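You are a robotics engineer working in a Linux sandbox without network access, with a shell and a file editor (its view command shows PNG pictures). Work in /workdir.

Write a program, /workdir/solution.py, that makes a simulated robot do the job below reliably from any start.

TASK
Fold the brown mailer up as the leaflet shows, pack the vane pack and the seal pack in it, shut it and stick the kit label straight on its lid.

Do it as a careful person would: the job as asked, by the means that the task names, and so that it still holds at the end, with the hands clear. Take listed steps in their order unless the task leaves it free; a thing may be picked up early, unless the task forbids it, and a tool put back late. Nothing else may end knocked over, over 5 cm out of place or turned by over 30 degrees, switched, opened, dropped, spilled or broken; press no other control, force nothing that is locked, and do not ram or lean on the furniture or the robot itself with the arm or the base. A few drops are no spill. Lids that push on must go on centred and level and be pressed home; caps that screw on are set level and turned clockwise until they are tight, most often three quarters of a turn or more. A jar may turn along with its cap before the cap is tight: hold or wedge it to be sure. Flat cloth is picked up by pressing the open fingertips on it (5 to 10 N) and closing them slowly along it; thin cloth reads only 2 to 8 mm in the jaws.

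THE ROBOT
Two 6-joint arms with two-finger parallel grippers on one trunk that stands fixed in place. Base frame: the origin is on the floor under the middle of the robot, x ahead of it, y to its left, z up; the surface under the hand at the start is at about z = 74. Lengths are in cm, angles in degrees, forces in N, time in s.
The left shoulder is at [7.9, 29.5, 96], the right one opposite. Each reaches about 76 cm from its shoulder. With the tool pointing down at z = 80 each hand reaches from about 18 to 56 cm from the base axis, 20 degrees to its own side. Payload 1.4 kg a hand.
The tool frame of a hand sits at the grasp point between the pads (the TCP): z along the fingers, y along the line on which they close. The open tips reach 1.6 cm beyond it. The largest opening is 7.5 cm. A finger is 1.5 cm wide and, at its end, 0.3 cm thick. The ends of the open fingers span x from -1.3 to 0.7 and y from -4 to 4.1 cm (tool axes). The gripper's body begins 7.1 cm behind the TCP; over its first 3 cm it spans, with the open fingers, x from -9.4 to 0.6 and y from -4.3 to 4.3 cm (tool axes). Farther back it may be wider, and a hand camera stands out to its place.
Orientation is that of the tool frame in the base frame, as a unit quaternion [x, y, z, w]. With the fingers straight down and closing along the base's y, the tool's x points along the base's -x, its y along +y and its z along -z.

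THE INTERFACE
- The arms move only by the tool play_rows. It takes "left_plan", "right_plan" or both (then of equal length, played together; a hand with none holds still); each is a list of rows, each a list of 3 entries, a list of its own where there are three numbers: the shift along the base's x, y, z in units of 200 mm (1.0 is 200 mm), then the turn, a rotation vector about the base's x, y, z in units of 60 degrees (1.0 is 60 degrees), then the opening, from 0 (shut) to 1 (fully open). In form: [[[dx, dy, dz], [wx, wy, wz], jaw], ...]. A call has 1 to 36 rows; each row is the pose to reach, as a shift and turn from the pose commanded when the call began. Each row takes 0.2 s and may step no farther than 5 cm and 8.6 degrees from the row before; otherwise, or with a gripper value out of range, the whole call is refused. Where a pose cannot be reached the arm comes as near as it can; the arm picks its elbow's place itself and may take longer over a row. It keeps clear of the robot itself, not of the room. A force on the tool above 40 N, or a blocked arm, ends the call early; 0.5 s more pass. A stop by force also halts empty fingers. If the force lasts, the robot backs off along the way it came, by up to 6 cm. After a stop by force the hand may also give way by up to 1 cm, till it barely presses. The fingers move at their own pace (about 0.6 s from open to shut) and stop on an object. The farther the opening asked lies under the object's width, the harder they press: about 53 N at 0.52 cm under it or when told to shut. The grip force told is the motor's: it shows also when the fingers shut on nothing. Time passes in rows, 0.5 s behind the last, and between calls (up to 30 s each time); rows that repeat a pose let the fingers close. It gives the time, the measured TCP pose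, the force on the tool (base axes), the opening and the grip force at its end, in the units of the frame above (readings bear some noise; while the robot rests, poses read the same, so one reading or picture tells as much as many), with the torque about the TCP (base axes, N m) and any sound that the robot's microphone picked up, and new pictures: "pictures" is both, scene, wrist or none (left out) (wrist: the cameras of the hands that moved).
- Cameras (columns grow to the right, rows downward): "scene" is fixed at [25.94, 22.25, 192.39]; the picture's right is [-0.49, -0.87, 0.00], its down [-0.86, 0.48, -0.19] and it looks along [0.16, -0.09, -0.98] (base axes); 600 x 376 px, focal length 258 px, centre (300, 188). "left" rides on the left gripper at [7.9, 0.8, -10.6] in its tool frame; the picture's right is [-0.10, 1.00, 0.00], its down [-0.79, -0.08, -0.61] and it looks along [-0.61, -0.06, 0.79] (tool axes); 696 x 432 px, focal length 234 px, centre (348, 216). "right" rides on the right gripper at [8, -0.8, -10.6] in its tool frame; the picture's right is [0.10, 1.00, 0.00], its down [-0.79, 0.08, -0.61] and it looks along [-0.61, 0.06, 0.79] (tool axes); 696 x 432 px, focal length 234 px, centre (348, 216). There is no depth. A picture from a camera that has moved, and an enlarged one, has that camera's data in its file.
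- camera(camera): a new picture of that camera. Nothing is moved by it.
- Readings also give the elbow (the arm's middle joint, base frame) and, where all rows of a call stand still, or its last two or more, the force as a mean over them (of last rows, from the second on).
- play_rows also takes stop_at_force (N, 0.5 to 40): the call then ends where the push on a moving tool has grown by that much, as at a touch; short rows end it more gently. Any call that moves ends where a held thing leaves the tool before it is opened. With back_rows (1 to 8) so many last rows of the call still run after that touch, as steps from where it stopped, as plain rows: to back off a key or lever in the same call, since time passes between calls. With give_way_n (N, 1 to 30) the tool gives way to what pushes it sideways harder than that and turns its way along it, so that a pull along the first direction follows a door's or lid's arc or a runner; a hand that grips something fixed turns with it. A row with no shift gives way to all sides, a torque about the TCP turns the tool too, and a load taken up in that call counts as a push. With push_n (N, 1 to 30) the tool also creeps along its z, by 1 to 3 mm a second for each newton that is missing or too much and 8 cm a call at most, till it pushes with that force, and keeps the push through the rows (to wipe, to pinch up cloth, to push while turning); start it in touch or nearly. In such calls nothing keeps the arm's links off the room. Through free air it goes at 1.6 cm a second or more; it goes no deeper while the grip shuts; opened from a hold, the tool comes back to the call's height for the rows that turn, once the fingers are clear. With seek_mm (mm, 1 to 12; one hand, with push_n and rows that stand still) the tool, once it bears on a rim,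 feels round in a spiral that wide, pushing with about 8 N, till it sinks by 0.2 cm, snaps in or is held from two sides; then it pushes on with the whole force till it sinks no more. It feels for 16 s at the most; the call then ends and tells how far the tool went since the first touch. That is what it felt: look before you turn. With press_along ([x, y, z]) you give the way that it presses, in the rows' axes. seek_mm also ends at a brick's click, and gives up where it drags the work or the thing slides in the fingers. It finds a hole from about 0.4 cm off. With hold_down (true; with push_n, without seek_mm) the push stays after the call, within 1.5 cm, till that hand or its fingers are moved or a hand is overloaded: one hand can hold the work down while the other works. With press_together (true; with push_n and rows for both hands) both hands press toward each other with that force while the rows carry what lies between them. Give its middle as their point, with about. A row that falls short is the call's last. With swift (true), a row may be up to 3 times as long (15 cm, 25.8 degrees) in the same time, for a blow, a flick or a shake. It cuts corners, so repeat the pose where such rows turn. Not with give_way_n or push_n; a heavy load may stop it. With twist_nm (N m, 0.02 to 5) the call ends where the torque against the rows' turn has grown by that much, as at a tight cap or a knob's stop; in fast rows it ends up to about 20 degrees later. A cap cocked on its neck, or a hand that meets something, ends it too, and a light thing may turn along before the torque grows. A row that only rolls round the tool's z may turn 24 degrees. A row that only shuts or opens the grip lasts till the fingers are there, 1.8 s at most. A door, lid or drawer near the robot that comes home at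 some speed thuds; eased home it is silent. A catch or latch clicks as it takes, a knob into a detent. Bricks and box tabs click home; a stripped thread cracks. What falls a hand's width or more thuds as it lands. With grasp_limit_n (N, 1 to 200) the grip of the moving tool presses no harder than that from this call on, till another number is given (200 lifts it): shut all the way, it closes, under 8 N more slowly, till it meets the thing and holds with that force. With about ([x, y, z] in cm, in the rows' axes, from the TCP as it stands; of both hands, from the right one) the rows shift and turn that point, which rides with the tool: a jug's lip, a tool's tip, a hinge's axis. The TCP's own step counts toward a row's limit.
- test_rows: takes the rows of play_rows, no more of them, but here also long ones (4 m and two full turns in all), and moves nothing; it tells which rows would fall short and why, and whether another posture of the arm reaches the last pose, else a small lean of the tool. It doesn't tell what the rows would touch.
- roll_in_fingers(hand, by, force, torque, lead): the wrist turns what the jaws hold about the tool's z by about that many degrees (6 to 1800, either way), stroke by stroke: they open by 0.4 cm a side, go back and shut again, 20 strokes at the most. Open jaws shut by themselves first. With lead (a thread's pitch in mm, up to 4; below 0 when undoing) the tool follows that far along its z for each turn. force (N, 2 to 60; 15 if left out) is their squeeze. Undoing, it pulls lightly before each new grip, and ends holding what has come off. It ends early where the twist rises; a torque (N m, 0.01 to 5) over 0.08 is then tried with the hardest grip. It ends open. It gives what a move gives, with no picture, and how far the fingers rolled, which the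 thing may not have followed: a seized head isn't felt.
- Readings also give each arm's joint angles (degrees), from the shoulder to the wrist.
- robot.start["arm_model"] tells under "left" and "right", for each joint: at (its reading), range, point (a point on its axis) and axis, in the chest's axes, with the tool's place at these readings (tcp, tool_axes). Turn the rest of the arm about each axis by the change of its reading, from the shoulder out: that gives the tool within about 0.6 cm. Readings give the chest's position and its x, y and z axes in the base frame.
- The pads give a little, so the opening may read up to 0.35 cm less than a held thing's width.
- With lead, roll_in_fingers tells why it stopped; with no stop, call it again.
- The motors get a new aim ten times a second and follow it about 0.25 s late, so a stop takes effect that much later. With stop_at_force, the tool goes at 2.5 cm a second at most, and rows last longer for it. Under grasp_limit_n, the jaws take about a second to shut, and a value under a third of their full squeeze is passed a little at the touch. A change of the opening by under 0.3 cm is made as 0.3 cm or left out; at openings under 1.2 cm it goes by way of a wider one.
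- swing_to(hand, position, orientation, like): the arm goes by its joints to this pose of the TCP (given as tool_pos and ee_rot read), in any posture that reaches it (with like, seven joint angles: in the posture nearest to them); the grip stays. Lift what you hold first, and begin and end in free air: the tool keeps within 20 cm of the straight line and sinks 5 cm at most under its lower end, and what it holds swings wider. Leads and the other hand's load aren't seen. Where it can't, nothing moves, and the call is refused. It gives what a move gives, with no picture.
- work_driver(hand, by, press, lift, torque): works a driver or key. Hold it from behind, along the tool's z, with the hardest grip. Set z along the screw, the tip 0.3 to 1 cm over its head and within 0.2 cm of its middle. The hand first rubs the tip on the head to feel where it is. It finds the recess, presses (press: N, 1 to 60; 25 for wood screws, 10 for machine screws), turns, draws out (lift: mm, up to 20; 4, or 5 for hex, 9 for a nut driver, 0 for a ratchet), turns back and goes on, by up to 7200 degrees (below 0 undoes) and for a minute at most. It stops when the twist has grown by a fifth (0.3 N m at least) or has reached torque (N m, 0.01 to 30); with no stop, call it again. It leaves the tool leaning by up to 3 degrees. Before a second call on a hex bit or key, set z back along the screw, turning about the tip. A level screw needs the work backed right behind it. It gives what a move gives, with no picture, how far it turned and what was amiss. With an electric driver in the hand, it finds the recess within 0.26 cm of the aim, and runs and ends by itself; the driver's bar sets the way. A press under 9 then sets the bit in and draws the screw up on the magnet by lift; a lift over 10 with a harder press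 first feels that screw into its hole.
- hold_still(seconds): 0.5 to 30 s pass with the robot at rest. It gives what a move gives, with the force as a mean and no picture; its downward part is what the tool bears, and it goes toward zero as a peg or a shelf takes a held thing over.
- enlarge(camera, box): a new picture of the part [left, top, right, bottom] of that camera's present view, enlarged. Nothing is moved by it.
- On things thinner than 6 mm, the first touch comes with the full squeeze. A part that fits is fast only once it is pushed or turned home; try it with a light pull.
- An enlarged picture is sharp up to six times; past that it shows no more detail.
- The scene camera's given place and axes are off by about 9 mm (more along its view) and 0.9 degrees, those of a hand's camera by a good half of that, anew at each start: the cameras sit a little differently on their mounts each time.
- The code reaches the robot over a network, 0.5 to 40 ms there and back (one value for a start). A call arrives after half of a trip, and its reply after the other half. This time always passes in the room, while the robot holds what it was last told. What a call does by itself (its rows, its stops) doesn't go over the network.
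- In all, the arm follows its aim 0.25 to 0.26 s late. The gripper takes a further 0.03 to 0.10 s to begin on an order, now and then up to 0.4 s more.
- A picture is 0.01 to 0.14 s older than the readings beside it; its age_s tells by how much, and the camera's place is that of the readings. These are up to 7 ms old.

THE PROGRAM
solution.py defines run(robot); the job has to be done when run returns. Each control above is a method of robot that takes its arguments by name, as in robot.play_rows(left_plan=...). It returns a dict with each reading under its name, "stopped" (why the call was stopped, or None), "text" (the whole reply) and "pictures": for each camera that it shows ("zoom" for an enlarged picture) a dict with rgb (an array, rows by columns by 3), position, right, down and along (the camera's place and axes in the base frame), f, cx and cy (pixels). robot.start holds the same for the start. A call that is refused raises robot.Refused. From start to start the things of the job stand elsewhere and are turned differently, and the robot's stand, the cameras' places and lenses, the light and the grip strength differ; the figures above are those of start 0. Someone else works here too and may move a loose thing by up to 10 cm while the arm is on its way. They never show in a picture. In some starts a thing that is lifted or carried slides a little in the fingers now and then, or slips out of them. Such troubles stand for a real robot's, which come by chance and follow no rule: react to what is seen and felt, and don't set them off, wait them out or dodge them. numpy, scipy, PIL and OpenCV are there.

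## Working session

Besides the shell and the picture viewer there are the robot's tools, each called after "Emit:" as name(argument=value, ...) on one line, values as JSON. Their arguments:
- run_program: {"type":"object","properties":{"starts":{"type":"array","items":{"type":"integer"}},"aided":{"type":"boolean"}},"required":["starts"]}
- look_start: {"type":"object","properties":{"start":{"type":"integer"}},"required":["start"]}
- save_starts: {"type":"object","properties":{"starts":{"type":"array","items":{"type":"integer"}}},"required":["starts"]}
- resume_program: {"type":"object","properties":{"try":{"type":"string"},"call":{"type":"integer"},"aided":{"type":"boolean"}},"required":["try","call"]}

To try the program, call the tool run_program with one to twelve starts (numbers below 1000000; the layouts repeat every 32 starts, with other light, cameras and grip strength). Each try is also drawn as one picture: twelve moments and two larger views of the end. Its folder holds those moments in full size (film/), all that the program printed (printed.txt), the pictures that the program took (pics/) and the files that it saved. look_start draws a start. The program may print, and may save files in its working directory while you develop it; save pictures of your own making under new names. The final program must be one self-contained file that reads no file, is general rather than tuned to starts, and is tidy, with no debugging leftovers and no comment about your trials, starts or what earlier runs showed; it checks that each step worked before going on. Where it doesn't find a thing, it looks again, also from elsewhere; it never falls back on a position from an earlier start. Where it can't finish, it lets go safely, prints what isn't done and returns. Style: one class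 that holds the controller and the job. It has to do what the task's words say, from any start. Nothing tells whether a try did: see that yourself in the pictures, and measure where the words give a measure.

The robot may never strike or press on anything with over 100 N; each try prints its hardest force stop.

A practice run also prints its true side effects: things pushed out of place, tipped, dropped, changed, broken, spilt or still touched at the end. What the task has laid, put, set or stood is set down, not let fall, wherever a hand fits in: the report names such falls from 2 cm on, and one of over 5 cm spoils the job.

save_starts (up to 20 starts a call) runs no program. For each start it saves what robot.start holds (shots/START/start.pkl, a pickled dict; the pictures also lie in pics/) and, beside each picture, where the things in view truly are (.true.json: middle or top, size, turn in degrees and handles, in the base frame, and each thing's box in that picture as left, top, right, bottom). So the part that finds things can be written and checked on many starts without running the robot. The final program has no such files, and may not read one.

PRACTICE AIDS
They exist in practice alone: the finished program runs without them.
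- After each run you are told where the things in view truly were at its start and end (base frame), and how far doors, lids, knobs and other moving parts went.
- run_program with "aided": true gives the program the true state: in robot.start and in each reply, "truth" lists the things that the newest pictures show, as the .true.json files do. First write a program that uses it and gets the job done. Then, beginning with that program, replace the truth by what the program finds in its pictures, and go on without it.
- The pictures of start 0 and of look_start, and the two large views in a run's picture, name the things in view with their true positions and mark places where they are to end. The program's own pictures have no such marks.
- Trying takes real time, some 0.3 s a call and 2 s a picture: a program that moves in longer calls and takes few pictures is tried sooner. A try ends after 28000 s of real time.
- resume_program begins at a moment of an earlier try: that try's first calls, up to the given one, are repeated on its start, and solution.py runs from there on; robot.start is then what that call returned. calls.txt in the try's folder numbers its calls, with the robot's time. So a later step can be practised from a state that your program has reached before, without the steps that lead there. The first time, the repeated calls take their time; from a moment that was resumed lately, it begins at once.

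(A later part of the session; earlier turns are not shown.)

```bash
cd /workdir && ls && wc -l src/*.py dev/stages.py && cat src/a_head.py src/b_motion.py
```

```text
dev
dump.py
ed.py
geo.py
m.png
mk.py
mk.sh
mont.py
o.sh
pics
runs
shots
solution.py
src
start0
  152 src/a_head.py
  294 src/b_motion.py
  226 src/c_vision.py
  111 src/d_things.py
  187 src/e_slide.py
   82 src/f_packs.py
  314 src/g_fold.py
   88 src/h_shut.py
   67 src/harness.py
   24 dev/stages.py
 1545 total
"""Fold a roll-end mailer, pack two packs in it, shut it and label it, with two soft arms.

Lengths are in cm, angles in degrees and forces in N. Box axes: x along the front wall, y from the
front wall toward the lid, z up, with the origin on the table under the middle of the bottom.
"""
import re
from collections import namedtuple
from copy import deepcopy
from itertools import product

import cv2
import numpy as np
from scipy.ndimage import distance_transform_edt, map_coordinates, minimum_filter
from scipy.sparse.csgraph import dijkstra
from scipy.spatial import KDTree
from scipy.spatial.transform import Rotation

TABLE = 74.0
CARD = 0.3
HANDS = ('left', 'right')
SIDE = {'left': 1, 'right': -1}
OTHER = {'left': 'right', 'right': 'left'}
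DOWN = np.diag([-1.0, 1.0, -1.0])
UP = np.array([0.0, 0.0, 1.0])

PACKS = {'seal pack': (7.0, 5.2, 1.7), 'vane pack': (5.8, 4.6, 1.8)}
LABEL = (10.0, 7.6, 7.5)
FEEDER = (12.0, 11.8, 7.5)
ROOM_CORNER, ROOM_SIZE = np.array([0, -70, TABLE]), (90, 145, 40)

# The arm: links from the shoulder outward, joint limits, stiffness (N m / rad) and the lag by friction.
SHOULDER, UPPER_ARM, FOREARM = (2.0, 0, 0), (0, 0, 26.4), (-6.0, 0, 24.5)
WRIST, GRIPPER = (0, 0, 7.39), (4.39, 0, 16.63)
JOINT_LOW = np.array([-140, -88, 24, -88, -88, -118])
JOINT_HIGH = np.array([140, 118, 175, 88, 88, 118])
STIFFNESS = np.array([80.0, 80, 80, 12, 14, 10])
FRICTION = np.array([0.15, 0.33, 0.2, 0.28, 0.19, 0.21])
USUAL_POSTURE = np.array([0.0, 30, 100, 50, 0, 0])
LONGEST_LEAD = 10.5
JAW_SPAN = 7.5
FINGER_END = 1.6

# Balls (x, y, z, radius; tool axes) that enclose a finger and the rest of a hand.
FINGER_BALLS = np.array([(0, 0, 0.8, 0.8), (-1.2, 0, -2, 1.7), (-3, 0, -5, 2.7)])
HAND_BALLS = np.array([(-2.5, 0, -10, 4.3), (-6.5, 0, -10, 4.3), (8, 0, -10.6, 2.5), (3.5, 0, -12, 2),
                       (-4.4, 0, -16.6, 5)])

# A place for a hand: TCP, tool axes, opening (0 to 1) and the force that the fingertip exerts.
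Pose = namedtuple('Pose', 'point axes jaw force')

# A panel of the flat blank: the panel it hangs on, a point of its crease, the direction from the
# crease to its free edge, and its outline.
Panel = namedtuple('Panel', 'parent crease outward outline')


def blank_panels():
    """The panels of the mailer, each after the one that it hangs on."""
    def both(half):
        return half + [(-x, y) for x, y in half[::-1]]

    panels = {
        'bottom': Panel(None, None, None, both([(9.8, -6.15), (9.8, 6.15)])),
        'front': Panel('bottom', (0, -6.15), (0, -1),
                       both([(0.4, -11.6), (1.1, -12.65), (9.5, -12.65), (9.5, -6.15)])),
        'back': Panel('bottom', (0, 6.15), (0, 1), both([(9.5, 6.15), (9.5, 12.65)])),
        'lid': Panel('back', (0, 12.65), (0, 1), both([(8.7, 12.65), (8.7, 24.6)])),
        'flap': Panel('lid', (0, 24.6), (0, 1), both([(8.2, 24.6), (8.2, 28.2), (7.55, 29.75), (6.0, 30.4)])),
    }
    ear = [(9.5, 6.4), (14.85, 6.4), (15.25, 6.85), (15.25, 10.85), (12.7, 12.2), (9.5, 12.4)]
    wing = [(8.7, 12.85), (9.9, 13.25), (11.4, 14.05), (12.8, 15.6), (14.25, 17.85), (14.25, 21.9), (8.7, 23.9)]
    for side, sign in SIDE.items():
        for name, parent, outline in (
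                ('front ear', 'front', [(x, -y) for x, y in ear]),
                ('back ear', 'back', ear),
                ('wing', 'lid', wing),
                ('outer', 'bottom', [(9.8, -6.27), (16.32, -6.27), (16.32, 6.27), (9.8, 6.27)]),
                ('top', side + ' outer', [(16.32, -5.87), (17, -5.87), (17, 5.87), (16.32, 5.87)]),
                ('inner', side + ' top', [(17, -5.85), (23.3, -5.55), (23.3, 5.55), (17, 5.85)])):
            outline = [(-sign * x, y) for x, y in outline]
            panels[f'{side} {name}'] = Panel(parent, (outline[0][0], 0), (-sign, 0), outline)
    return panels


PANELS = blank_panels()

# Where a fingertip can take the card along (right half): near a panel's corner the table rubs least.
PRESS_SPOTS = ((7, -3.5), (7, 3.5), (7.8, -10.7), (7.8, 10.7), (7, 14.5), (12.4, -9), (12.4, 9), (14, -4), (14, 4))

# How the hand stands while it swings a front or a back ear: at the ear's angles, its roll, its lean outward and to the back.
EAR_POSES = {-1: ((0, 90, 150), (0, 0, 0), (50, 52, 54), (0, -3, 0)),
             1: ((-20, 60, 100, 150), (-10, -10, -10, 0), (54, 52, 45, 30), (-12, -25, -35, -45))}


def lineage(name):
    """A panel and all those between it and the bottom."""
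    return [name] + lineage(PANELS[name].parent) if PANELS[name].parent else []


def turn(x=0.0, y=0.0, z=0.0):
    """The rotation matrix of a rotation vector."""
    return cv2.Rodrigues(np.radians([x, y, z], dtype=float))[0]


def turn_of(matrix):
    """The rotation vector of a rotation matrix."""
    return np.degrees(Rotation.from_matrix(matrix).as_rotvec())


def wrap(angle, period=360):
    return (angle + period / 2) % period - period / 2


def heading(vector):
    return np.degrees(np.arctan2(vector[1], vector[0]))


def polar(angle, length=1.0):
    return length * np.array([np.cos(np.radians(angle)), np.sin(np.radians(angle))])


def tool_axes(roll=0.0, lean=(0, 0)):
    """Fingers down and rolled about the vertical, then the hand's body leant toward (x, y)."""
    return turn(-lean[1], lean[0]) @ turn(z=roll) @ DOWN


class MailerJob:
    """The controller of the two arms, the vision, and the steps of the job."""

    def __init__(self, robot):
        self.robot = robot
        self.readings = robot.start
        chest = np.array(robot.start['chest position'], float)
        self.mount = {hand: chest + (6, 30 * SIDE[hand], 0) for hand in HANDS}
        # What is estimated from pictures: the box's (x, y, yaw), each crease's angle, the scene camera's
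        # error, and for each arm its joint offsets, base shift and camera error.
        self.model = {name: np.zeros(1) for name in PANELS}
        self.model.update(box=np.array([40.0, 0, 0]), scene=np.zeros(6), left=np.zeros(15), right=np.zeros(15))
        self.sent = {hand: self.read_pose(hand) for hand in HANDS}
        self.goal = {hand: Pose(*self.sent[hand], self.opening(hand) / JAW_SPAN, np.zeros(3)) for hand in HANDS}
        self.slack = {hand: np.zeros(6) for hand in HANDS}
        self.sag = {hand: np.zeros(6) for hand in HANDS}
        self.aim = {hand: self.inverse(hand, *self.sent[hand]) for hand in HANDS}
        self.edges = self.edge_samples()
        self.surface = self.surface_samples()
        self.spread = {}
        self.things = {}
        self.backdrop = np.zeros(ROOM_SIZE[:2], bool)
        self.rehearsal = None
        self.clicks = 0
        self.table_tint = 1.0
        self.map_room()

    # ------------------------------------------------------------------ kinematics

    def forward(self, hand, joints):
        """The TCP and tool axes of a posture, and a point and the axis of each joint."""
        swivel = turn(z=joints[0])
        upper, fore, link = (swivel @ turn(y=pitch) for pitch in np.cumsum(joints[1:4]))
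        shoulder = self.mount[hand] + swivel @ SHOULDER
        elbow = shoulder + upper @ UPPER_ARM
        wrist = elbow + fore @ FOREARM
        centre = wrist + link @ WRIST
        axes = link @ turn(x=joints[4]) @ turn(z=joints[5])
        pivots = np.array([self.mount[hand], shoulder, elbow, wrist, centre, centre])
        spindles = np.array([UP, swivel[:, 1], swivel[:, 1], swivel[:, 1], link[:, 0], axes[:, 2]])
        return centre + axes @ GRIPPER, axes, pivots, spindles

    def inverse(self, hand, point, axes):
        """The posture that puts the tool at a pose; the arm is stretched if that is too far."""
        centre = point - axes @ GRIPPER - self.mount[hand]
        swivel = heading(centre)
        local = turn(z=-swivel) @ axes
        pitch = heading((local[2, 2], local[0, 2])) % 360
        swing = -np.degrees(np.arcsin(np.clip(local[1, 2], -1, 1)))
        roll = heading((turn(y=pitch) @ turn(x=swing)).T @ local[:, 0])
        wrist = np.array([centre[2], np.hypot(*centre[:2]) - SHOULDER[0]]) - polar(pitch, WRIST[2])
        upper, fore = np.linalg.norm(UPPER_ARM), np.linalg.norm(FOREARM)
        bend = np.degrees(np.arccos(np.clip((wrist @ wrist - upper ** 2 - fore ** 2) / (2 * upper * fore), -1, 1)))
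        shoulder = heading(wrist) - heading(polar(bend, fore) + (upper, 0))
        elbow = bend - heading((FOREARM[2], FOREARM[0]))
        return np.array([swivel, shoulder, elbow, pitch - shoulder - elbow, swing, roll])

    def base_shift(self, hand):
        """The shift of an arm's base that goes with its estimated joint offsets."""
        offsets, shift = self.model[hand][:6], self.model[hand][6:9]
        return shift + self.forward(hand, USUAL_POSTURE)[0] - self.forward(hand, USUAL_POSTURE + offsets)[0]

    def true_pose(self, hand, point, axes):
        """Where the tool truly is when the motors read this pose."""
        point, axes = self.forward(hand, self.inverse(hand, point, axes) + self.model[hand][:6])[:2]
        return point + self.base_shift(hand), axes

    def posture(self, hand, pose):
        """The joint aims that put the tool truly at a pose while the fingertip exerts its force."""
        joints = self.inverse(hand, pose.point - self.base_shift(hand), pose.axes)
        point, axes, pivots, spindles = self.forward(hand, joints)
        levers = np.cross(spindles, point + FINGER_END * axes[:, 2] - pivots)
        give = levers @ pose.force / 100 / STIFFNESS
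        return joints - self.model[hand][:6] + np.degrees(give) / max(np.linalg.norm(give @ levers) / LONGEST_LEAD, 1)

    def margin(self, hand, pose):
        """How many degrees the nearest joint stays off its limit at a pose; below 0 is out of reach."""
        joints = self.posture(hand, pose)
        return min((joints - JOINT_LOW).min(), (JOINT_HIGH - joints).min())

    def balls(self, hand, pose):
        """The centres and radii of balls that enclose a hand, its wrist motor and its forearm at a pose."""
        spread = np.array([0, pose.jaw * JAW_SPAN / 2, 0, 0])
        balls = np.vstack([FINGER_BALLS + spread, FINGER_BALLS - spread, HAND_BALLS])
        pivots, spindles = self.forward(hand, self.inverse(hand, pose.point, pose.axes))[2:]
        motor, forearm = pivots[4] - 6.3 * spindles[4], np.linspace(pivots[3], pivots[2], 4)[:3]
        return np.vstack([pose.point + balls[:, :3] @ pose.axes.T, motor, forearm]), np.r_[balls[:, 3], 3.8, [4.5] * 3]

    @staticmethod
    def gap(first, second):
        """The room between two sets of balls."""
        return (np.linalg.norm(first[0][:, None] - second[0], axis=2) - first[1][:, None] - second[1]).min()

    def ease(self, hand, pose, card=None):
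        """How well a pose can be taken, in cm: the least of its joint margin / 3 and its room to other things.

        `card` is a tree of points of the mailer that the hand has to keep clear of, too.
        """
        centres, radii = self.balls(hand, pose)
        room = self.room_at(centres)
        if card is not None:
            room = np.minimum(room, card.query(centres)[0])
        return min(self.margin(hand, pose) / 3, (room - radii).min())

    # ------------------------------------------------------------------ readings and poses

    def read_pose(self, hand):
        return (np.array(self.readings[hand + '_tool_pos'], float),
                Rotation.from_quat(self.readings[hand + '_ee_rot']).as_matrix())

    def opening(self, hand):
        return self.readings[hand + '_grip_width']

    def fingertip(self, hand):
        """The true place of the point midway between the ends of the fingers."""
        point, axes = self.true_pose(hand, *self.read_pose(hand))
        return point + FINGER_END * axes[:, 2]

    def box_frame(self):
        x, y, yaw = self.model['box']
        return np.array([x, y, TABLE]), turn(z=yaw)

    def in_box(self, point):
        origin, axes = self.box_frame()
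        return (point - origin) @ axes

    @staticmethod
    def pose(tip, axes, jaw=0.0, force=(0, 0, 0), on=(0, 0)):
        """The pose that brings the point `on` (tool x, y) at the fingers' end to `tip`."""
        return Pose(np.asarray(tip, float) - axes @ (*on, FINGER_END), axes, jaw, np.asarray(force, float))

    @staticmethod
    def tip_of(pose):
        return pose.point + FINGER_END * pose.axes[:, 2]

    def box_pose(self, tip, roll=0.0, lean=(0, 0), jaw=0.0, force=(0, 0, 0), on=(0, 0)):
        """A pose given in the box's axes."""
        origin, axes = self.box_frame()
        return self.pose(origin + axes @ tip, axes @ tool_axes(roll, lean), jaw, axes @ force, on)

    def carried(self, pose, box):
        """The pose that lies as this one does to the box, once the box is at (x, y, yaw)."""
        origin, axes = self.box_frame()
        spin = turn(z=box[2]) @ axes.T
        return Pose((*box[:2], TABLE) + spin @ (pose.point - origin), spin @ pose.axes, pose.jaw, spin @ pose.force)

    @staticmethod
    def shifted(pose, shift):
        """The pose moved by a shift, and exerting no force."""
        return pose._replace(point=pose.point + shift, force=np.zeros(3))

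    # ------------------------------------------------------------------ motion

    def move(self, step=3.0, dwell=0, **paths):
        """Lead one or both hands along straight lines through lists of poses, `step` cm a row at most."""
        paths = {hand: [path] if isinstance(path, Pose) else path for hand, path in paths.items()}
        if self.rehearsal is not None:
            self.rehearsal += [(hand, pose) for hand, path in paths.items() for pose in path]
            self.goal.update({hand: path[-1] for hand, path in paths.items()})
            return
        rows = {hand: [self.goal[hand]] for hand in paths}
        for index in range(max(map(len, paths.values()))):
            legs = {hand: (rows[hand][-1], path[min(index, len(path) - 1)]) for hand, path in paths.items()}
            swings = {hand: turn_of(end.axes @ start.axes.T) for hand, (start, end) in legs.items()}
            count = max(max(np.linalg.norm(end.point - start.point) / step,
                            np.linalg.norm(swings[hand]) / min(7.0, 3 + 3 * step),
                            np.linalg.norm(end.force - start.force) / (3 + 4 * step),
                            1) for hand, (start, end) in legs.items())
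            for share in np.linspace(0, 1, int(np.ceil(count - 1e-6)) + 1)[1:]:
                for hand, (start, end) in legs.items():
                    rows[hand].append(Pose(start.point + share * (end.point - start.point),
                                           turn(*share * swings[hand]) @ start.axes,
                                           start.jaw + share * (end.jaw - start.jaw),
                                           start.force + share * (end.force - start.force)))
        self.play({hand: poses[1:] + poses[-1:] * dwell for hand, poses in rows.items()})

    def play(self, rows, **options):
        """Send true poses to the motors, in as many calls as they need."""
        if min(self.margin(hand, poses[-1]) for hand, poses in rows.items()) < -4:
            raise RuntimeError('a pose is out of reach')
        aims = {hand: [self.motor_aim(hand, pose) for pose in poses] for hand, poses in rows.items()}
        while any(aims.values()):
            aims = self.spaced(aims)
            plans = {hand: [[((point - self.sent[hand][0]) / 20).tolist(),
                             (turn_of(axes @ self.sent[hand][1].T) / 60).tolist(), float(np.clip(jaw, 0, 1))]
                            for point, axes, jaw in aims[hand][:36]] for hand in aims}
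            count = min(next((index for index, row in enumerate(plan) if np.linalg.norm(row[1]) > 2.7), len(plan))
                        for plan in plans.values())
            self.take(self.robot.play_rows(**{hand + '_plan': plan[:count] for hand, plan in plans.items()}, **options))
            stop = self.readings['stopped']
            if stop and 'left the tool' in stop:
                count = max(int(re.search(r'row (\d+)', stop).group(1)) - 1, 0)
                self.sent = {hand: self.read_pose(hand) for hand in HANDS}
            elif stop or 'out of reach' in self.readings['text']:
                self.stand_where_stopped()
                raise RuntimeError(f'a move was cut short ({stop or "out of reach"})')
            else:
                self.sent.update({hand: aims[hand][count - 1][:2] for hand in aims})
            aims = {hand: aims[hand][count:] for hand in aims}
        self.goal.update({hand: poses[-1] for hand, poses in rows.items()})

    def motor_aim(self, hand, pose):
        """What to command next for a pose: each joint is led by its friction, in the way that it moves."""
        joints = self.posture(hand, pose) + self.sag[hand]
        self.slack[hand] = np.clip(self.slack[hand] + 2 * (joints - self.aim[hand]), -FRICTION, FRICTION)
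        self.aim[hand] = joints
        return *self.forward(hand, np.clip(joints + self.slack[hand], JOINT_LOW, JOINT_HIGH))[:2], pose.jaw

    def trim(self, *hands):
        """In free air, make up for what the joints' readings still lack."""
        if self.rehearsal is not None:
            return
        self.wait(0.5)
        for hand in hands:
            lack = self.posture(hand, self.goal[hand]) - self.inverse(hand, *self.read_pose(hand))
            self.sag[hand] = np.clip(self.sag[hand] + lack, -1, 1)
        self.move(dwell=1, **{hand: self.goal[hand] for hand in hands})

    def spaced(self, aims):
        """The same aims, with rows put in wherever one would step too far."""
        rows = {hand: [(*self.sent[hand], self.goal[hand].jaw)] for hand in aims}
        for ends in zip(*aims.values()):
            legs = [(rows[hand][-1], end, turn_of(end[1] @ rows[hand][-1][1].T)) for hand, end in zip(aims, ends)]
            count = 1 + int(max(max(np.linalg.norm(end[0] - start[0]) / 4.8, np.linalg.norm(swing) / 8.3)
                                for start, end, swing in legs))
            for share in np.arange(1, count + 1) / count:
                for hand, (start, end, swing) in zip(aims, legs):
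                    rows[hand].append((start[0] + share * (end[0] - start[0]),
                                       turn(*share * swing) @ start[1], end[2]))
        return {hand: poses[1:] for hand, poses in rows.items()}

    def wait(self, seconds):
        if self.rehearsal is None:
            self.take(self.robot.hold_still(seconds=seconds))

    def take(self, reply):
        """Keep the readings of a reply, and count the clicks that it tells of."""
        self.readings = reply
        self.clicks += sum(line.count('click') for line in reply['text'].splitlines() if line.startswith('heard'))

    def stand_where_stopped(self):
        """After a stop the robot takes the measured poses as the commanded ones; so does the program."""
        for hand in HANDS:
            self.sent[hand] = self.read_pose(hand)
            self.goal[hand] = Pose(*self.true_pose(hand, *self.sent[hand]), self.goal[hand].jaw, np.zeros(3))

    def route(self, hand, start, end, other, load=0.0):
        """The cost and the poses of the best way through free air; `other` is the other hand's balls.

        The way runs by the joints between places over or behind its two ends. `load` is the radius of a held thing.
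        """
        def retreats(pose):
            shifts = [UP * height for height in (4, 10, 18, 27)] + [-pose.axes[:, 2] * way for way in (6, 14)]
            return [self.shifted(pose, shift) for shift in shifts]

        card = KDTree(self.card_points())
        stops = [start, end, self.home(hand)] + retreats(start) + retreats(end)
        postures = [np.clip(self.inverse(hand, *stop[:2]), JOINT_LOW + 3, JOINT_HIGH - 3) for stop in stops]

        def leg(first, last):
            count = 1 + int(max(np.linalg.norm(stops[last].point - stops[first].point) / 3.5,
                                np.abs(postures[last] - postures[first]).max() / 12))
            jaw = max(start.jaw, end.jaw) if first and last != 1 else stops[int(first > 0)].jaw
            return [Pose(*self.forward(hand, joints)[:2], jaw, np.zeros(3))
                    for joints in np.linspace(postures[first], postures[last], count + 1)[1:]]

        def toll(pose):
            centres, radii = self.balls(hand, pose)
            centres, radii = np.vstack([centres, pose.point]), np.r_[radii, load]
            room = np.minimum.reduce([self.room_at(centres), card.query(centres)[0], centres[:, 2] - TABLE + 1.5])
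            return 1 + max(3 - min((room - radii).min(), self.gap((centres, radii), other) - 3), 0) ** 3

        costs = np.array([[np.linalg.norm(last.point - first.point) / 4 + 1 for last in stops] for first in stops])
        legs = {}
        while True:
            lengths, before = dijkstra(costs, indices=0, return_predecessors=True)
            way = [1]
            while way[0]:
                way.insert(0, before[way[0]])
            pairs = list(zip(way, way[1:]))
            if all(pair in legs for pair in pairs):
                return lengths[1], [pose for pair in pairs for pose in legs[pair]][:-1] + [end]
            for pair in set(pairs) - set(legs):
                legs[pair] = leg(*pair)
                costs[pair] = 1 + sum(map(toll, legs[pair]))

    def travel(self, load=0.0, **ends):
        """Bring one or both hands to poses in free air, clear of each other and of all things."""
        if self.rehearsal is not None:
            self.move(**ends)
            return
        options = []
        for order in dict.fromkeys((tuple(ends), tuple(ends)[::-1])):
            places, paths, total = dict(self.goal), {}, 0
            for hand in order:
                other = OTHER[hand]
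                cost, paths[hand] = self.route(hand, places[hand], ends[hand], self.balls(other, places[other]), load)
                places[hand], total = ends[hand], total + cost
            options.append((total, paths))
        paths = min(options, key=lambda option: option[0])[1]
        self.sag.update({hand: np.zeros(6) for hand in ends})
        gaps = [self.gap(*(self.balls(hand, ([self.goal[hand]] + paths.get(hand, []))[:count + 1][-1]) for hand in HANDS))
                for count in range(1 + max(map(len, paths.values())))]
        if min(gaps) >= min(gaps[0], gaps[-1], 6):
            self.move(step=4.5, **paths)
        else:
            for hand, path in paths.items():
                self.move(step=4.5, **{hand: path})

    def home(self, hand):
        """The pose in which a hand is out of the scene camera's view of the work."""
        return self.pose((27, 44 * SIDE[hand], TABLE + 24), DOWN, self.goal[hand].jaw)

    def park(self, *hands):
        self.travel(**{hand: self.home(hand) for hand in hands or HANDS})

    def squeeze(self, hand, force=200):
        """Shut a hand's jaws where they are; from now on they press with this force at most."""
        self.goal[hand] = self.goal[hand]._replace(jaw=0.0)
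        if self.rehearsal is None:
            self.play({hand: [self.goal[hand]] * 4}, grasp_limit_n=force)
```

```bash
cd /workdir && cat src/g_fold.py src/h_shut.py dev/stages.py
```

```text
    # ------------------------------------------------------------------ folding

    @staticmethod
    def spring(angle, length):
        """The moment (N cm) with which a crease of some length resists being folded to an angle."""
        return 0.046 * length * min(angle, 0.48 * angle + 5)

    def plane(self, outward, along, camera, aside=0.0):
        """A maker of poses in the upright plane that leads from the box at a heading, `along` to its left.

        The flat of the fingers faces the box, the camera is to the plane's left (1) or right (-1), and
        the hand leans toward the camera by `aside`. The maker takes the place (out, up) of the point of
        the fingers that touches, how far the hand tilts outward, the force (out, up), and how far that
        point lies from the fingers' end.
        """
        origin, axes = self.box_frame()
        out = axes @ (*polar(outward), 0)
        left = np.cross(UP, out)
        upright = turn(*-camera * aside * out) @ axes @ tool_axes(outward - 90 * camera)

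        def at(place, tilt, force=(0, 0), up=0.0, jaw=0.0, face=1):
            tilted = turn(*tilt * left)
            touch = origin + along * left + place[0] * out + place[1] * UP
            tip = touch + tilted @ (face * (0.3 + 0.21 * up) * out - up * UP)
            return self.pose(tip, tilted @ upright, jaw, force[0] * out + force[1] * UP)
        return at

    @staticmethod
    def astride(at, outer, inner, force):
        """The pose in a plane that has the two fingertips at two places."""
        across = np.subtract(outer, inner)
        return at(np.add(outer, inner) / 2, -heading(across), force, jaw=np.linalg.norm(across) / JAW_SPAN, face=0)

    def hold(self, hand, pose):
        """Press the mailer to the table."""
        self.move(step=0.7, **{hand: [self.shifted(pose, 0), pose]})

    def withdraw(self, hand, distance):
        """Draw a hand back along its fingers."""
        pose = self.goal[hand]
        self.move(step=2, **{hand: [self.shifted(pose, 0), self.shifted(pose, -distance * pose.axes[:, 2])]})

    def hinge(self, name):
        """A point of a panel's crease and the axis about which it folds, in the base frame."""
        panel = PANELS[name]
        point, axes = self.on_panel(panel.parent, (*panel.crease, CARD / 2))
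        return point, axes @ (panel.outward[1], -panel.outward[0], 0)

    def bear(self, hand, name, bent, angle, seconds):
        """Hold a panel at an angle until its crease has taken a set; `bent` gives the hand's pose for an angle."""
        if self.rehearsal is not None:
            return
        point, axis = self.hinge(name)
        aim = angle
        for pause in (0.5, 0.1 * seconds, 0.2 * seconds, 0.3 * seconds)[:2 + int(seconds) // 10]:
            self.wait(max(pause, 0.5))
            got, wanted = (np.cross(axis, tip - point) for tip in (self.fingertip(hand), self.tip_of(bent(angle))))
            aim = np.clip(aim + heading((got @ wanted, np.cross(got, wanted) @ axis)), angle - 30, angle + 25)
            self.push(hand, [bent(aim)], 0.5)
        self.wait(max(0.4 * seconds, 0.5))

    @staticmethod
    def chain_end(crease, widths, angles):
        """Where (out, up) a row of panels ends when each is bent by an angle against the one before."""
        return (crease, 0) + sum(polar(angle, width) for angle, width in zip(np.cumsum(angles), widths))

    def lag(self, hand):
        """How far a fingertip is from where it should be: it runs ahead when nothing bears its force."""
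        return 0 if self.rehearsal is not None else np.linalg.norm(self.fingertip(hand) - self.tip_of(self.goal[hand]))

    def pry(self, hand, name, along, held):
        """Raise the free edge of the front wall or the flap by friction, so far that it stays off the table.

        The other hand holds the card down `held` cm behind that edge.
        """
        way, other = PANELS[name].outward[1], OTHER[hand]
        crease, edge = way * PANELS[name].crease[1], max(way * y for _, y in PANELS[name].outline)
        length = 2 * max(x for x, _ in PANELS[name].outline)

        def bent(angle, press, off=0.0):
            force = polar(angle + 90, self.spring(angle, length) / (edge - crease)) if angle else (0, -2.5)
            return at((crease + off, 0.2) + polar(angle, edge - crease), -5 - 0.15 * angle, force - polar(angle, press))

        for _ in range(5):
            at = self.plane(90 * way, along, way, 8)
            hold = self.box_pose((along, way * (edge - held), CARD), 0, (0, -43 * way), force=-18 * UP)
            self.travel(**{hand: at((edge + 1, 2), -5), other: self.shifted(hold, 2 * UP)})
            self.hold(other, hold)
            if self.catch_edge(hand, at, edge, 12):
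                self.push(hand, [bent(angle, np.interp(angle, (20, 50), (12, 8))) for angle in range(0, 46, 5)], 0.7)
                self.wait(2)
            self.note('pried', hand, cam=hand)
            risen = self.lag(hand) < 2.5
            back = [bent(32, 7), bent(20, 3), bent(16, 0, 1.5)] if risen else [self.shifted(self.goal[hand], 3 * UP)]
            self.push(hand, back + [at((edge + 1.5, 3), -5)])
            self.withdraw(other, 3)
            if risen:
                self.creased(name, 24)
                return
            self.look(hand)
        raise RuntimeError(f'the {name} does not rise')

    def fold_pose(self, at, crease, radius, length, angle, tilt):
        """The fingertip on the outer face of a panel that is bent to an angle."""
        return at((crease, CARD / 2) + polar(angle, radius) + polar(angle - 90, CARD / 2), tilt,
                  (polar(angle + 90) - polar(angle, 0.2)) * self.spring(angle, length) / radius)

    def raise_lid(self):
        """Pry the flap up, pinch it and draw the lid up, taut, so that it is the back wall that bends."""
        self.pry('left', 'flap', 0, 15)
        at = self.plane(90, 0, 1, 10)
        on_bottom = self.box_pose((0, 3, CARD), 0, (0, -40), force=-18 * UP)
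        self.move(right=self.shifted(on_bottom, 2 * UP))
        self.hold('right', on_bottom)

        def drawn(angle, pull=10, jaw=0.0, beyond=0.0):
            end = self.chain_end(6.15, (6.5, 14.7 + beyond), (angle, 0.2 * angle))
            force = polar(1.15 * angle, pull) + polar(1.15 * angle + 90, self.spring(angle, 19) / 21 * (pull > 0))
            return at(end, min(90 - 1.2 * angle, 60), force, jaw=jaw, face=0)

        self.move(step=1.5, left=[at(place, 60, jaw=0.45, face=0) for place in ((33, 2.5), (31, 2.1), (27.4, 2))])
        self.move(dwell=4, left=self.goal['left']._replace(jaw=0.0))
        self.note('pinched', 'left')
        self.move(step=1.5, left=[drawn(angle) for angle in range(10, 71, 10)])
        self.wait(6)
        self.note('70', 'left', 'right')
        self.move(step=1.5, left=[drawn(60, 6), drawn(50, 3), drawn(40, 0)])
        self.move(dwell=2, left=drawn(40, 0, 0.6))
        self.move(left=drawn(40, 0, 0.6, 6))
        self.note('let go', 'left')

    def raise_back_wall(self):
        """Reach in under the lid and over-fold the back wall."""
        at = self.plane(90, 0, 1, 10)
        on_bottom = self.box_pose((0, -3.5, CARD), 0, (0, -46), force=-18 * UP)
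        self.move(left=[at((30, 10), 60), at((28, 3), 68)], right=[self.shifted(self.goal['right'], 2 * UP), self.shifted(on_bottom, 2 * UP)])
        self.hold('right', on_bottom)

        def bent(angle, share=1.0):
            return self.fold_pose(at, 6.15, 4.8, 19 * share, angle, np.clip(140 - angle, 25, 68))

        self.move(step=2, left=[at((16, 2), 68)])
        self.move(step=1, left=[at((11, 2), 68), bent(45, 0.5)])
        self.note('under', 'left')
        self.move(step=0.8, left=[bent(angle) for angle in range(55, 86, 10)])
        self.move(step=0.8, left=[bent(angle) for angle in range(95, 150, 9)])
        self.bear('left', 'back', bent, 148, 25)
        self.move(step=1.2, left=[bent(angle, (angle - 85) / 80) for angle in range(135, 84, -10)] + [at((12, 6), 50), at((18, 12), 30)])
        self.note('done', 'left')
        self.withdraw('right', 10)
        for name, angle in (('back', 88), ('lid', 0), ('left back ear', -18), ('right back ear', -18)):
            self.creased(name, angle, 5)
        self.creased('flap', 12)

    def raise_front_wall(self):
        """Push the front wall up by its edge, then over-fold it."""
        at, leant = self.plane(-90, -2.6, -1, 20), self.plane(-90, -1, -1, 33)
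        hold = self.box_pose((4.5, 1.7, 0.6), 180, (44, -6), force=-17 * UP)
        self.travel(left=at((13.5, 2.6), 12, up=1.5), right=self.shifted(hold, 2 * UP))
        self.hold('right', hold)

        def bent(angle, share=1.0):
            return self.fold_pose(leant, 6.15, 5, 19 * share, angle, np.interp(angle, (75, 120), (22, 35)))

        self.push('left', [
            at((6.15, 0) + polar(angle, 6.5), tilt, polar(angle + 90, 0.14 * (angle - 20)) - polar(angle, press), up=1.5)
            for angle, tilt, press in ((25, 12, 2), (25, 12, 6), (33, 12, 6), (41, 12, 5), (50, 14, 4), (60, 17, 3), (70, 20, 2))]
            + [bent(angle) for angle in range(79, 150, 10)])
        self.bear('left', 'front', bent, 147, 25)
        self.push('left', [bent(angle, (angle - 85) / 80) for angle in range(135, 84, -10)] + [at((9, 6), 20), at((9, 10), 10)], 1.2)
        self.note('done', 'left', 'right')
        self.withdraw('right', 10)
        for name, angle in (('front', 87), ('left front ear', -14), ('right front ear', -14)):
            self.creased(name, angle, 5)

    def push(self, hand, poses, step=0.8):
        """Lead one hand through some poses while the other, which holds the mailer down, braces against it."""
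        hold = self.goal[OTHER[hand]]
        braced = [hold._replace(force=hold.force * UP - pose.force * (0.65, 0.65, 0)) for pose in poses]
        self.move(step, **{hand: poses, OTHER[hand]: braced})

    def fold_ear(self, hand, end):
        """Swing an ear in and almost against its wall, so that it stays across the bottom."""
        name = f'{hand} {"back" if end > 0 else "front"} ear'

        def bent(angle, share=0.8, **place):
            return self.ear_pose(hand, end, angle, share, **place)

        self.push(hand, [bent(-30, 0, radius=7, height=3), bent(-36, 0)] + [bent(angle) for angle in range(-15, 151, 15)], 1.1)
        self.bear(hand, name, bent, 156, 10)
        self.push(hand, [bent(angle, (angle - 90) / 100) for angle in range(140, 79, -15)] + [bent(60, 0)], 1.5)
        self.note('ear', hand)
        self.creased(name, 90)

    def grip_front(self, hand, other):
        """Pinch the front wall at a hand's own end and press it down, while the other hand goes to a pose."""
        side = -SIDE[hand]
        grip = self.box_pose((6 * side, -6.15, 4.3), 90 + 90 * side, (35 * side, 0), 0.6)
        self.travel(**{hand: self.shifted(grip, -4.5 * grip.axes[:, 2]), OTHER[hand]: other})
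        self.move(step=1.5, **{hand: grip})
        self.move(dwell=3, **{hand: grip._replace(jaw=0.0)})
        self.move(step=0.5, **{hand: grip._replace(jaw=0.0, force=-14 * UP)})

    def release_front(self, hand):
        self.move(step=0.5, **{hand: self.shifted(self.goal[hand], 0)})
        self.move(dwell=2, **{hand: self.goal[hand]._replace(jaw=0.6)})
        self.withdraw(hand, 5)

    def ear_pose(self, hand, end, angle, share=0.0, radius=4.3, height=1.4):
        """The fingertip low on the outer face of the front (-1) or back (1) ear on a hand's side."""
        side, (angles, rolls, outward, backward) = -SIDE[hand], EAR_POSES[end]
        along, normal = (np.r_[polar(way), 0] * (side, -end, 1) for way in (angle, angle - 90))
        tip = (9.5 * side, 6.15 * end, height) + radius * along + (0.5 + 0.3 * abs(normal[0])) * normal
        return self.box_pose(tip, 90 + side * np.interp(angle, angles, rolls),
                             (side * np.interp(angle, angles, outward), np.interp(angle, angles, backward)),
                             force=-normal * share * self.spring(angle + 15, 6) / radius)

    def square_back_wall(self, hand):
        """Nudge the back wall upright: short of its set, a creased panel stays wherever it is put."""
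        self.push(hand, [self.box_pose((-SIDE[hand] * x, y, 3.5), 90, (-SIDE[hand] * 62, -3))
                         for x, y in ((12.5, 4), (12.5, 10), (8.7, 10), (8.7, 8), (8.7, 6.6), (8.7, 6.6), (8.7, 8.5), (13, 8.5))], 1.3)
        self.note('squared', hand)
        self.creased('back', 88, 3)

    def curl_side(self, hand):
        """Raise the free edge of a side flap by friction and curl it up, so that it stays off the table."""
        at = self.plane(90 + 90 * SIDE[hand], 0, SIDE[hand], 12)

        def curled(angle):
            outer = 0.3 * angle
            end = self.chain_end(9.8, (6.86, 6.64), (outer, angle - outer))
            return at(end + (0, 0.2), np.interp(angle, (35, 100), (-5, 20)),
                      polar(angle + 90, 0.015 * angle) - polar(angle, np.interp(angle, (10, 40, 90), (8, 6.5, 1.5))),
                      np.interp(angle, (45, 90), (0, 1.5)))

        self.push(hand, [at((20, 5), 40)], 3)
        for _ in range(5):
            self.push(hand, [at((24.5, 4), -5), at((24.3, 1.5), -5)], 3)
            if self.catch_edge(hand, at, 23.3, 8):
                self.push(hand, [curled(angle) for angle in range(5, 50, 7)], 0.7)
                self.note('47', hand, cam=hand)
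                if self.lag(hand) < 1.2:
                    break
            self.push(hand, [self.shifted(self.goal[hand], 2 * UP)])
        else:
            raise RuntimeError(f'the {hand} flap does not rise')
        self.push(hand, [curled(angle) for angle in range(55, 106, 10)], 1)
        self.wait(1.5)
        self.push(hand, [at((20, 9), 30), at((25, 6), 45), at((23, 1.5), 55)], 2)
        self.note('curled', hand, cam=hand)

    def roll_side(self, hand):
        """Get under a curled side flap, raise it and roll it over the ears between the jaws, till its tabs drop in."""
        at = self.plane(90 + 90 * SIDE[hand], 0, SIDE[hand], 25)

        def raised(angle):
            return self.fold_pose(at, 9.8, 5, 12.5, angle, 55)

        def astride(outer, inner, force):
            return self.astride(at, outer, inner, force)

        def rolled(bend):
            inner = self.chain_end(9.8, (6.67, 0.68, 4.4), (90, bend / 2, bend / 2)) + polar(bend, 0.3)
            return astride((9.95, min(5.2, inner[1])), inner, (-4, -3 * np.sin(np.radians(bend))))

        def pinched(width, height=1.4, force=(-1, 0)):
            return astride((9.9, height), (9.9 - width, height), force)

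        self.push(hand, [at((19, 1.2), 55), at((15.2, 1.1), 55)] + [raised(angle) for angle in range(22, 93, 10)], 1)
        self.push(hand, [astride((11.2, 5.3), (10, 7.5), (-3.5, 0)), astride((11, 5.4), (9, 9.5), (-3, 0))]
                  + [rolled(bend) for bend in range(40, 141, 10)]
                  + [pinched(width, height, (-3, -4)) for width, height in ((4.2, 2), (3.2, 1.3), (2.6, 1.3))])
        self.note('rolled', hand, cam=hand)
        clicks = self.clicks
        self.push(hand, [pinched(1.2)] * 4)
        self.note('1.2', hand, cam=hand)
        for width in (0.95, 0.8, 1.05, 0.9, 0.65):
            self.push(hand, [pinched(1.6)] * 2 + [pinched(1.6, 2.7)] * 2 + [pinched(width, 2.7)] * 5)
            self.note(f'{width}', hand, cam=hand)
            self.push(hand, [pinched(width, 1.2, (-1, -10))] * 3, 0.4)
            self.note('dragged', hand, cam=hand)
            if self.clicks > clicks + 1:
                break
        self.push(hand, [pinched(1.5)] * 2 + [pinched(2.6, force=(0, 0)), at((9.3, 8.5), 0, jaw=0.35, face=0)], 1.5)
        self.push(hand, [at((9, 9), 50, up=1.5)], 2)
        self.push(hand, [at((8.7, 6.8), 50, (0, -force), up=1.5) for force in (0, 6, 12, 12, 12, 0)] + [at((9, 9.5), 50, up=1.5)])
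        self.note('pressed', hand, cam=hand)
        for name in ('front', 'back', *(f'{hand} {part}' for part in ('outer', 'top', 'inner', 'front ear', 'back ear'))):
            self.creased(name, 89.6, 0.3)

    def fold_side(self, hand):
        """Turn in both ears on a hand's side and roll the side wall over them."""
        self.grip_front(OTHER[hand], self.ear_pose(hand, -1, -30, radius=7, height=3)._replace(jaw=0.0))
        self.fold_ear(hand, -1)
        self.push(hand, [self.box_pose((-17.5 * SIDE[hand], y, 3), 90, (-52 * SIDE[hand], -10)) for y in (0, 9)], 3)
        self.fold_ear(hand, 1)
        self.square_back_wall(hand)
        self.push(hand, [self.box_pose((-15 * SIDE[hand], 0, 2), 90, (-52 * SIDE[hand], -3))]
                  + [self.ear_pose(hand, -1, angle) for angle in (45, 70, 100, 100, 60)], 2)
        self.curl_side(hand)
        self.roll_side(hand)
        self.release_front(OTHER[hand])

    def catch_edge(self, hand, at, edge, force):
        """Slide a fingertip over the table against an edge of the card; return whether the edge stops it.

        The push grows slowly, since a fingertip that jerks over the table hops on to the card.
        """
        self.trim(hand)
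        self.push(hand, [at((edge + 0.8 * max(1 - press / 4, 0), 0.2), -5, (-press, -np.interp(press, (4, 12), (2.5, 3.5))))
                         for press in (*np.arange(0, 6, 0.5), *range(6, force + 1))], 0.7)
        self.note('caught', hand, cam=None)
        return self.lag(hand) < force / 6

    # ------------------------------------------------------------------ shutting the lid

    def fold_in(self, hand, name):
        """Sweep a wing or the flap forward with one finger, then pinch it flat to the lid, so that it stays turned in."""
        side = -SIDE[hand]
        if name == 'flap':
            crease, outward, length, axes = (3 * side, 6.2, 18.6), UP, 16.4, (90 + 90 * side, (40 * side, -4))
        else:
            crease, outward, length, axes = (8.7 * side, 6.2, 12), (side, 0, 0), 11, (90 - 90 * side, (60 * side, -4))

        def swept(angle, share=1.0, radius=4.3, width=5.5):
            along, normal = (polar(way) @ (outward, (0, -1, 0)) for way in (angle, angle - 90))
            tip = crease + radius * along + 0.5 * normal + (0, width / 2, 0)
            force = share * self.spring(angle, length) / radius * -normal * (1, angle < 90 and name != 'flap', np.clip((angle - 70) / 80, 0, 1))
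            return self.box_pose(tip, *axes, width / JAW_SPAN, force)

        self.grip_front(OTHER[hand], swept(35, 0, 6) if name == 'flap' else swept(-25, 0, 8))
        self.push(hand, [swept(60, 0)] if name == 'flap' else [swept(-25, 0)] + [swept(angle) for angle in range(0, 61, 15)], 1)
        self.note('60', hand)
        self.push(hand, [swept(angle) for angle in range(75, 106, 15)], 1)
        self.note('105', hand)
        self.push(hand, [swept(120, width=5), swept(135, width=4.3), swept(150, 0.5, width=3.2)], 1)
        self.note('150', hand)
        self.push(hand, [swept(176, 0, 3.6, 0.6)._replace(jaw=0.0)] * 3)
        self.wait(15 if name == 'flap' else 3)
        self.note('flat', hand)
        self.push(hand, [swept(150, 0, width=3.2), swept(120, 0, width=5), swept(90, 0), swept(60, 0, 6)], 1.5)
        self.release_front(OTHER[hand])
        self.note(name, hand)
        self.creased(name, 97)

    def shut_lid(self, hand):
        """Take the lid's front crease between the jaws, lead the flap in behind the front wall, and press the lid home."""
        side = -SIDE[hand]
        at = self.plane(-90, 2.5 * side, side, 30)

        def crease(angle):
            return (-6.15, 6.65) + polar(90 - angle, 11.95)

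        def wedge(angle, bend=114, press=3):
            back = np.interp(angle, (0, 35), (1.7, 3.4))
            return self.astride(at, crease(angle) + polar(90 - angle - bend, 3.4) + polar(180 - angle - bend, 0.15),
                                crease(angle) + polar(-90 - angle, back) + polar(180 - angle, 0.15), (0, -press))

        def pressed(angle, force):
            back = crease(angle) + polar(-90 - angle, 3.4) + polar(180 - angle, 0.15)
            return self.astride(at, back + polar(-0.5 * (90 - angle), 7), back, (0, -force))

        self.grip_front(OTHER[hand], at((-4.8, 21.5), 0, jaw=0.85, face=0))
        self.push(hand, [at((-4.8, 18), 0, jaw=0.85, face=0)] + [wedge(angle) for angle in range(0, 29, 7)], 1)
        self.note('42', hand)
        self.release_front(OTHER[hand])
        self.withdraw(OTHER[hand], 6)
        self.note('free', hand)
        self.move(step=0.7, **{hand: [wedge(angle) for angle in range(36, 61, 6)]})
        self.note('60', hand)
        self.move(step=0.7, **{hand: [wedge(66, 111), wedge(72, 106)]})
        self.note('72', hand)
        self.move(step=0.7, **{hand: [pressed(72, 3), pressed(80, 5), pressed(86, 6)]})
        self.note('86', hand)
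        self.move(step=0.7, dwell=3, **{hand: [pressed(90, 10)]})
        self.note('90', hand)
        self.wait(20)
        self.note('90', hand)
        self.withdraw(hand, 8)
        self.note('off', hand)

    def crease_flap(self, hand, bend=135, seconds=15, lean=52, aside=45):
        """Pinch the flap from above and turn it far forward while the lid leans back, so that the flap stays bent."""
        at = self.plane(90, 3 * SIDE[hand], SIDE[hand], aside)

        def bent(angle, back, jaw=0.0, radius=3.0):
            return at((6.15, 6.65) + polar(90 - back, 11.95) + polar(90 - back + angle, radius), back - angle, jaw=jaw, face=0)

        self.grip_front(OTHER[hand], bent(20, 0, 0.8, 7.5))
        self.push(hand, [bent(20, 0, 0.8)] + [bent(20, 0)] * 5, 1.5)
        self.note('pinched', hand)
        self.push(hand, [bent(20 + share * (bend - 20), share * lean) for share in np.linspace(0.1, 1, 10)], 1.2)
        self.wait(seconds)
        self.note('bent', hand)
        rest = 0.54 * bend
        self.push(hand, [bent(bend + share * (rest - bend), lean - share * (lean + 8)) for share in np.linspace(0.2, 1, 5)], 1.2)
        self.note('back', hand)
        self.push(hand, [bent(rest, 0)] + [bent(rest, 0, 0.5)] * 3 + [bent(rest, 0, 0.5, 8)], 2)
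        self.note('let go', hand)
        self.release_front(OTHER[hand])
        self.creased('flap', rest)
def stages(j):
    A=(41,0,-90)
    def sur(): j.survey(); j.clear_packs()
    def back():
        j.pry('right','front',-2.6,13.5); j.raise_lid(); j.raise_back_wall(); j.park(); j.look()
    def front(): j.raise_front_wall(); j.park(); j.look()
    def side(h):
        def f(): j.arrange(lambda:j.fold_side(h),A); j.fold_side(h); j.park(); j.look()
        return f
    def packs():
        for n,x in (('vane pack',3.6),('seal pack',-3)):
            j.pack(n,x); j.park('left'); j.look(); t=j.robot.truth[n]; print(n,j.in_box(np.array(t['centre'])),t['yaw'],t.get('tilt'))
    def fold(h,n):
        j.arrange(lambda:j.fold_in(h,n),A); j.fold_in(h,n); j.park(); j.look()
    def creased(): j.arrange(lambda:j.crease_flap('right'),(43,5,-90)); j.crease_flap('right'); j.park(); j.look()
    def wings():
        for h in HANDS: fold(h,h+' wing')
    def shut(): j.arrange(lambda:j.shut_lid('left'),A); j.shut_lid('left'); j.park()
    return dict(survey=sur,C=lambda:j.arrange(lambda:(j.raise_lid(),j.raise_back_wall()),(37,0,0)),back=back,
        A=lambda:j.arrange(j.raise_front_wall,A),front=front,left=side('left'),right=side('right'),packed=packs,creased=creased,flap=lambda:fold('left','flap'),wings=wings,shut=shut)
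def chain(j,last):
    S=stages(j); N=list(S)
    for n in N[N.index(j.stage)+1 if hasattr(j,'stage') else 0:N.index(last)+1]:
        S[n](); j.stage=n; j.note('== '+n); print('model',j.model['box'],{short(k):round(float(j.model[k][0])) for k,v in j.spread.items() if v>1}); checkpoint(j,n)
```

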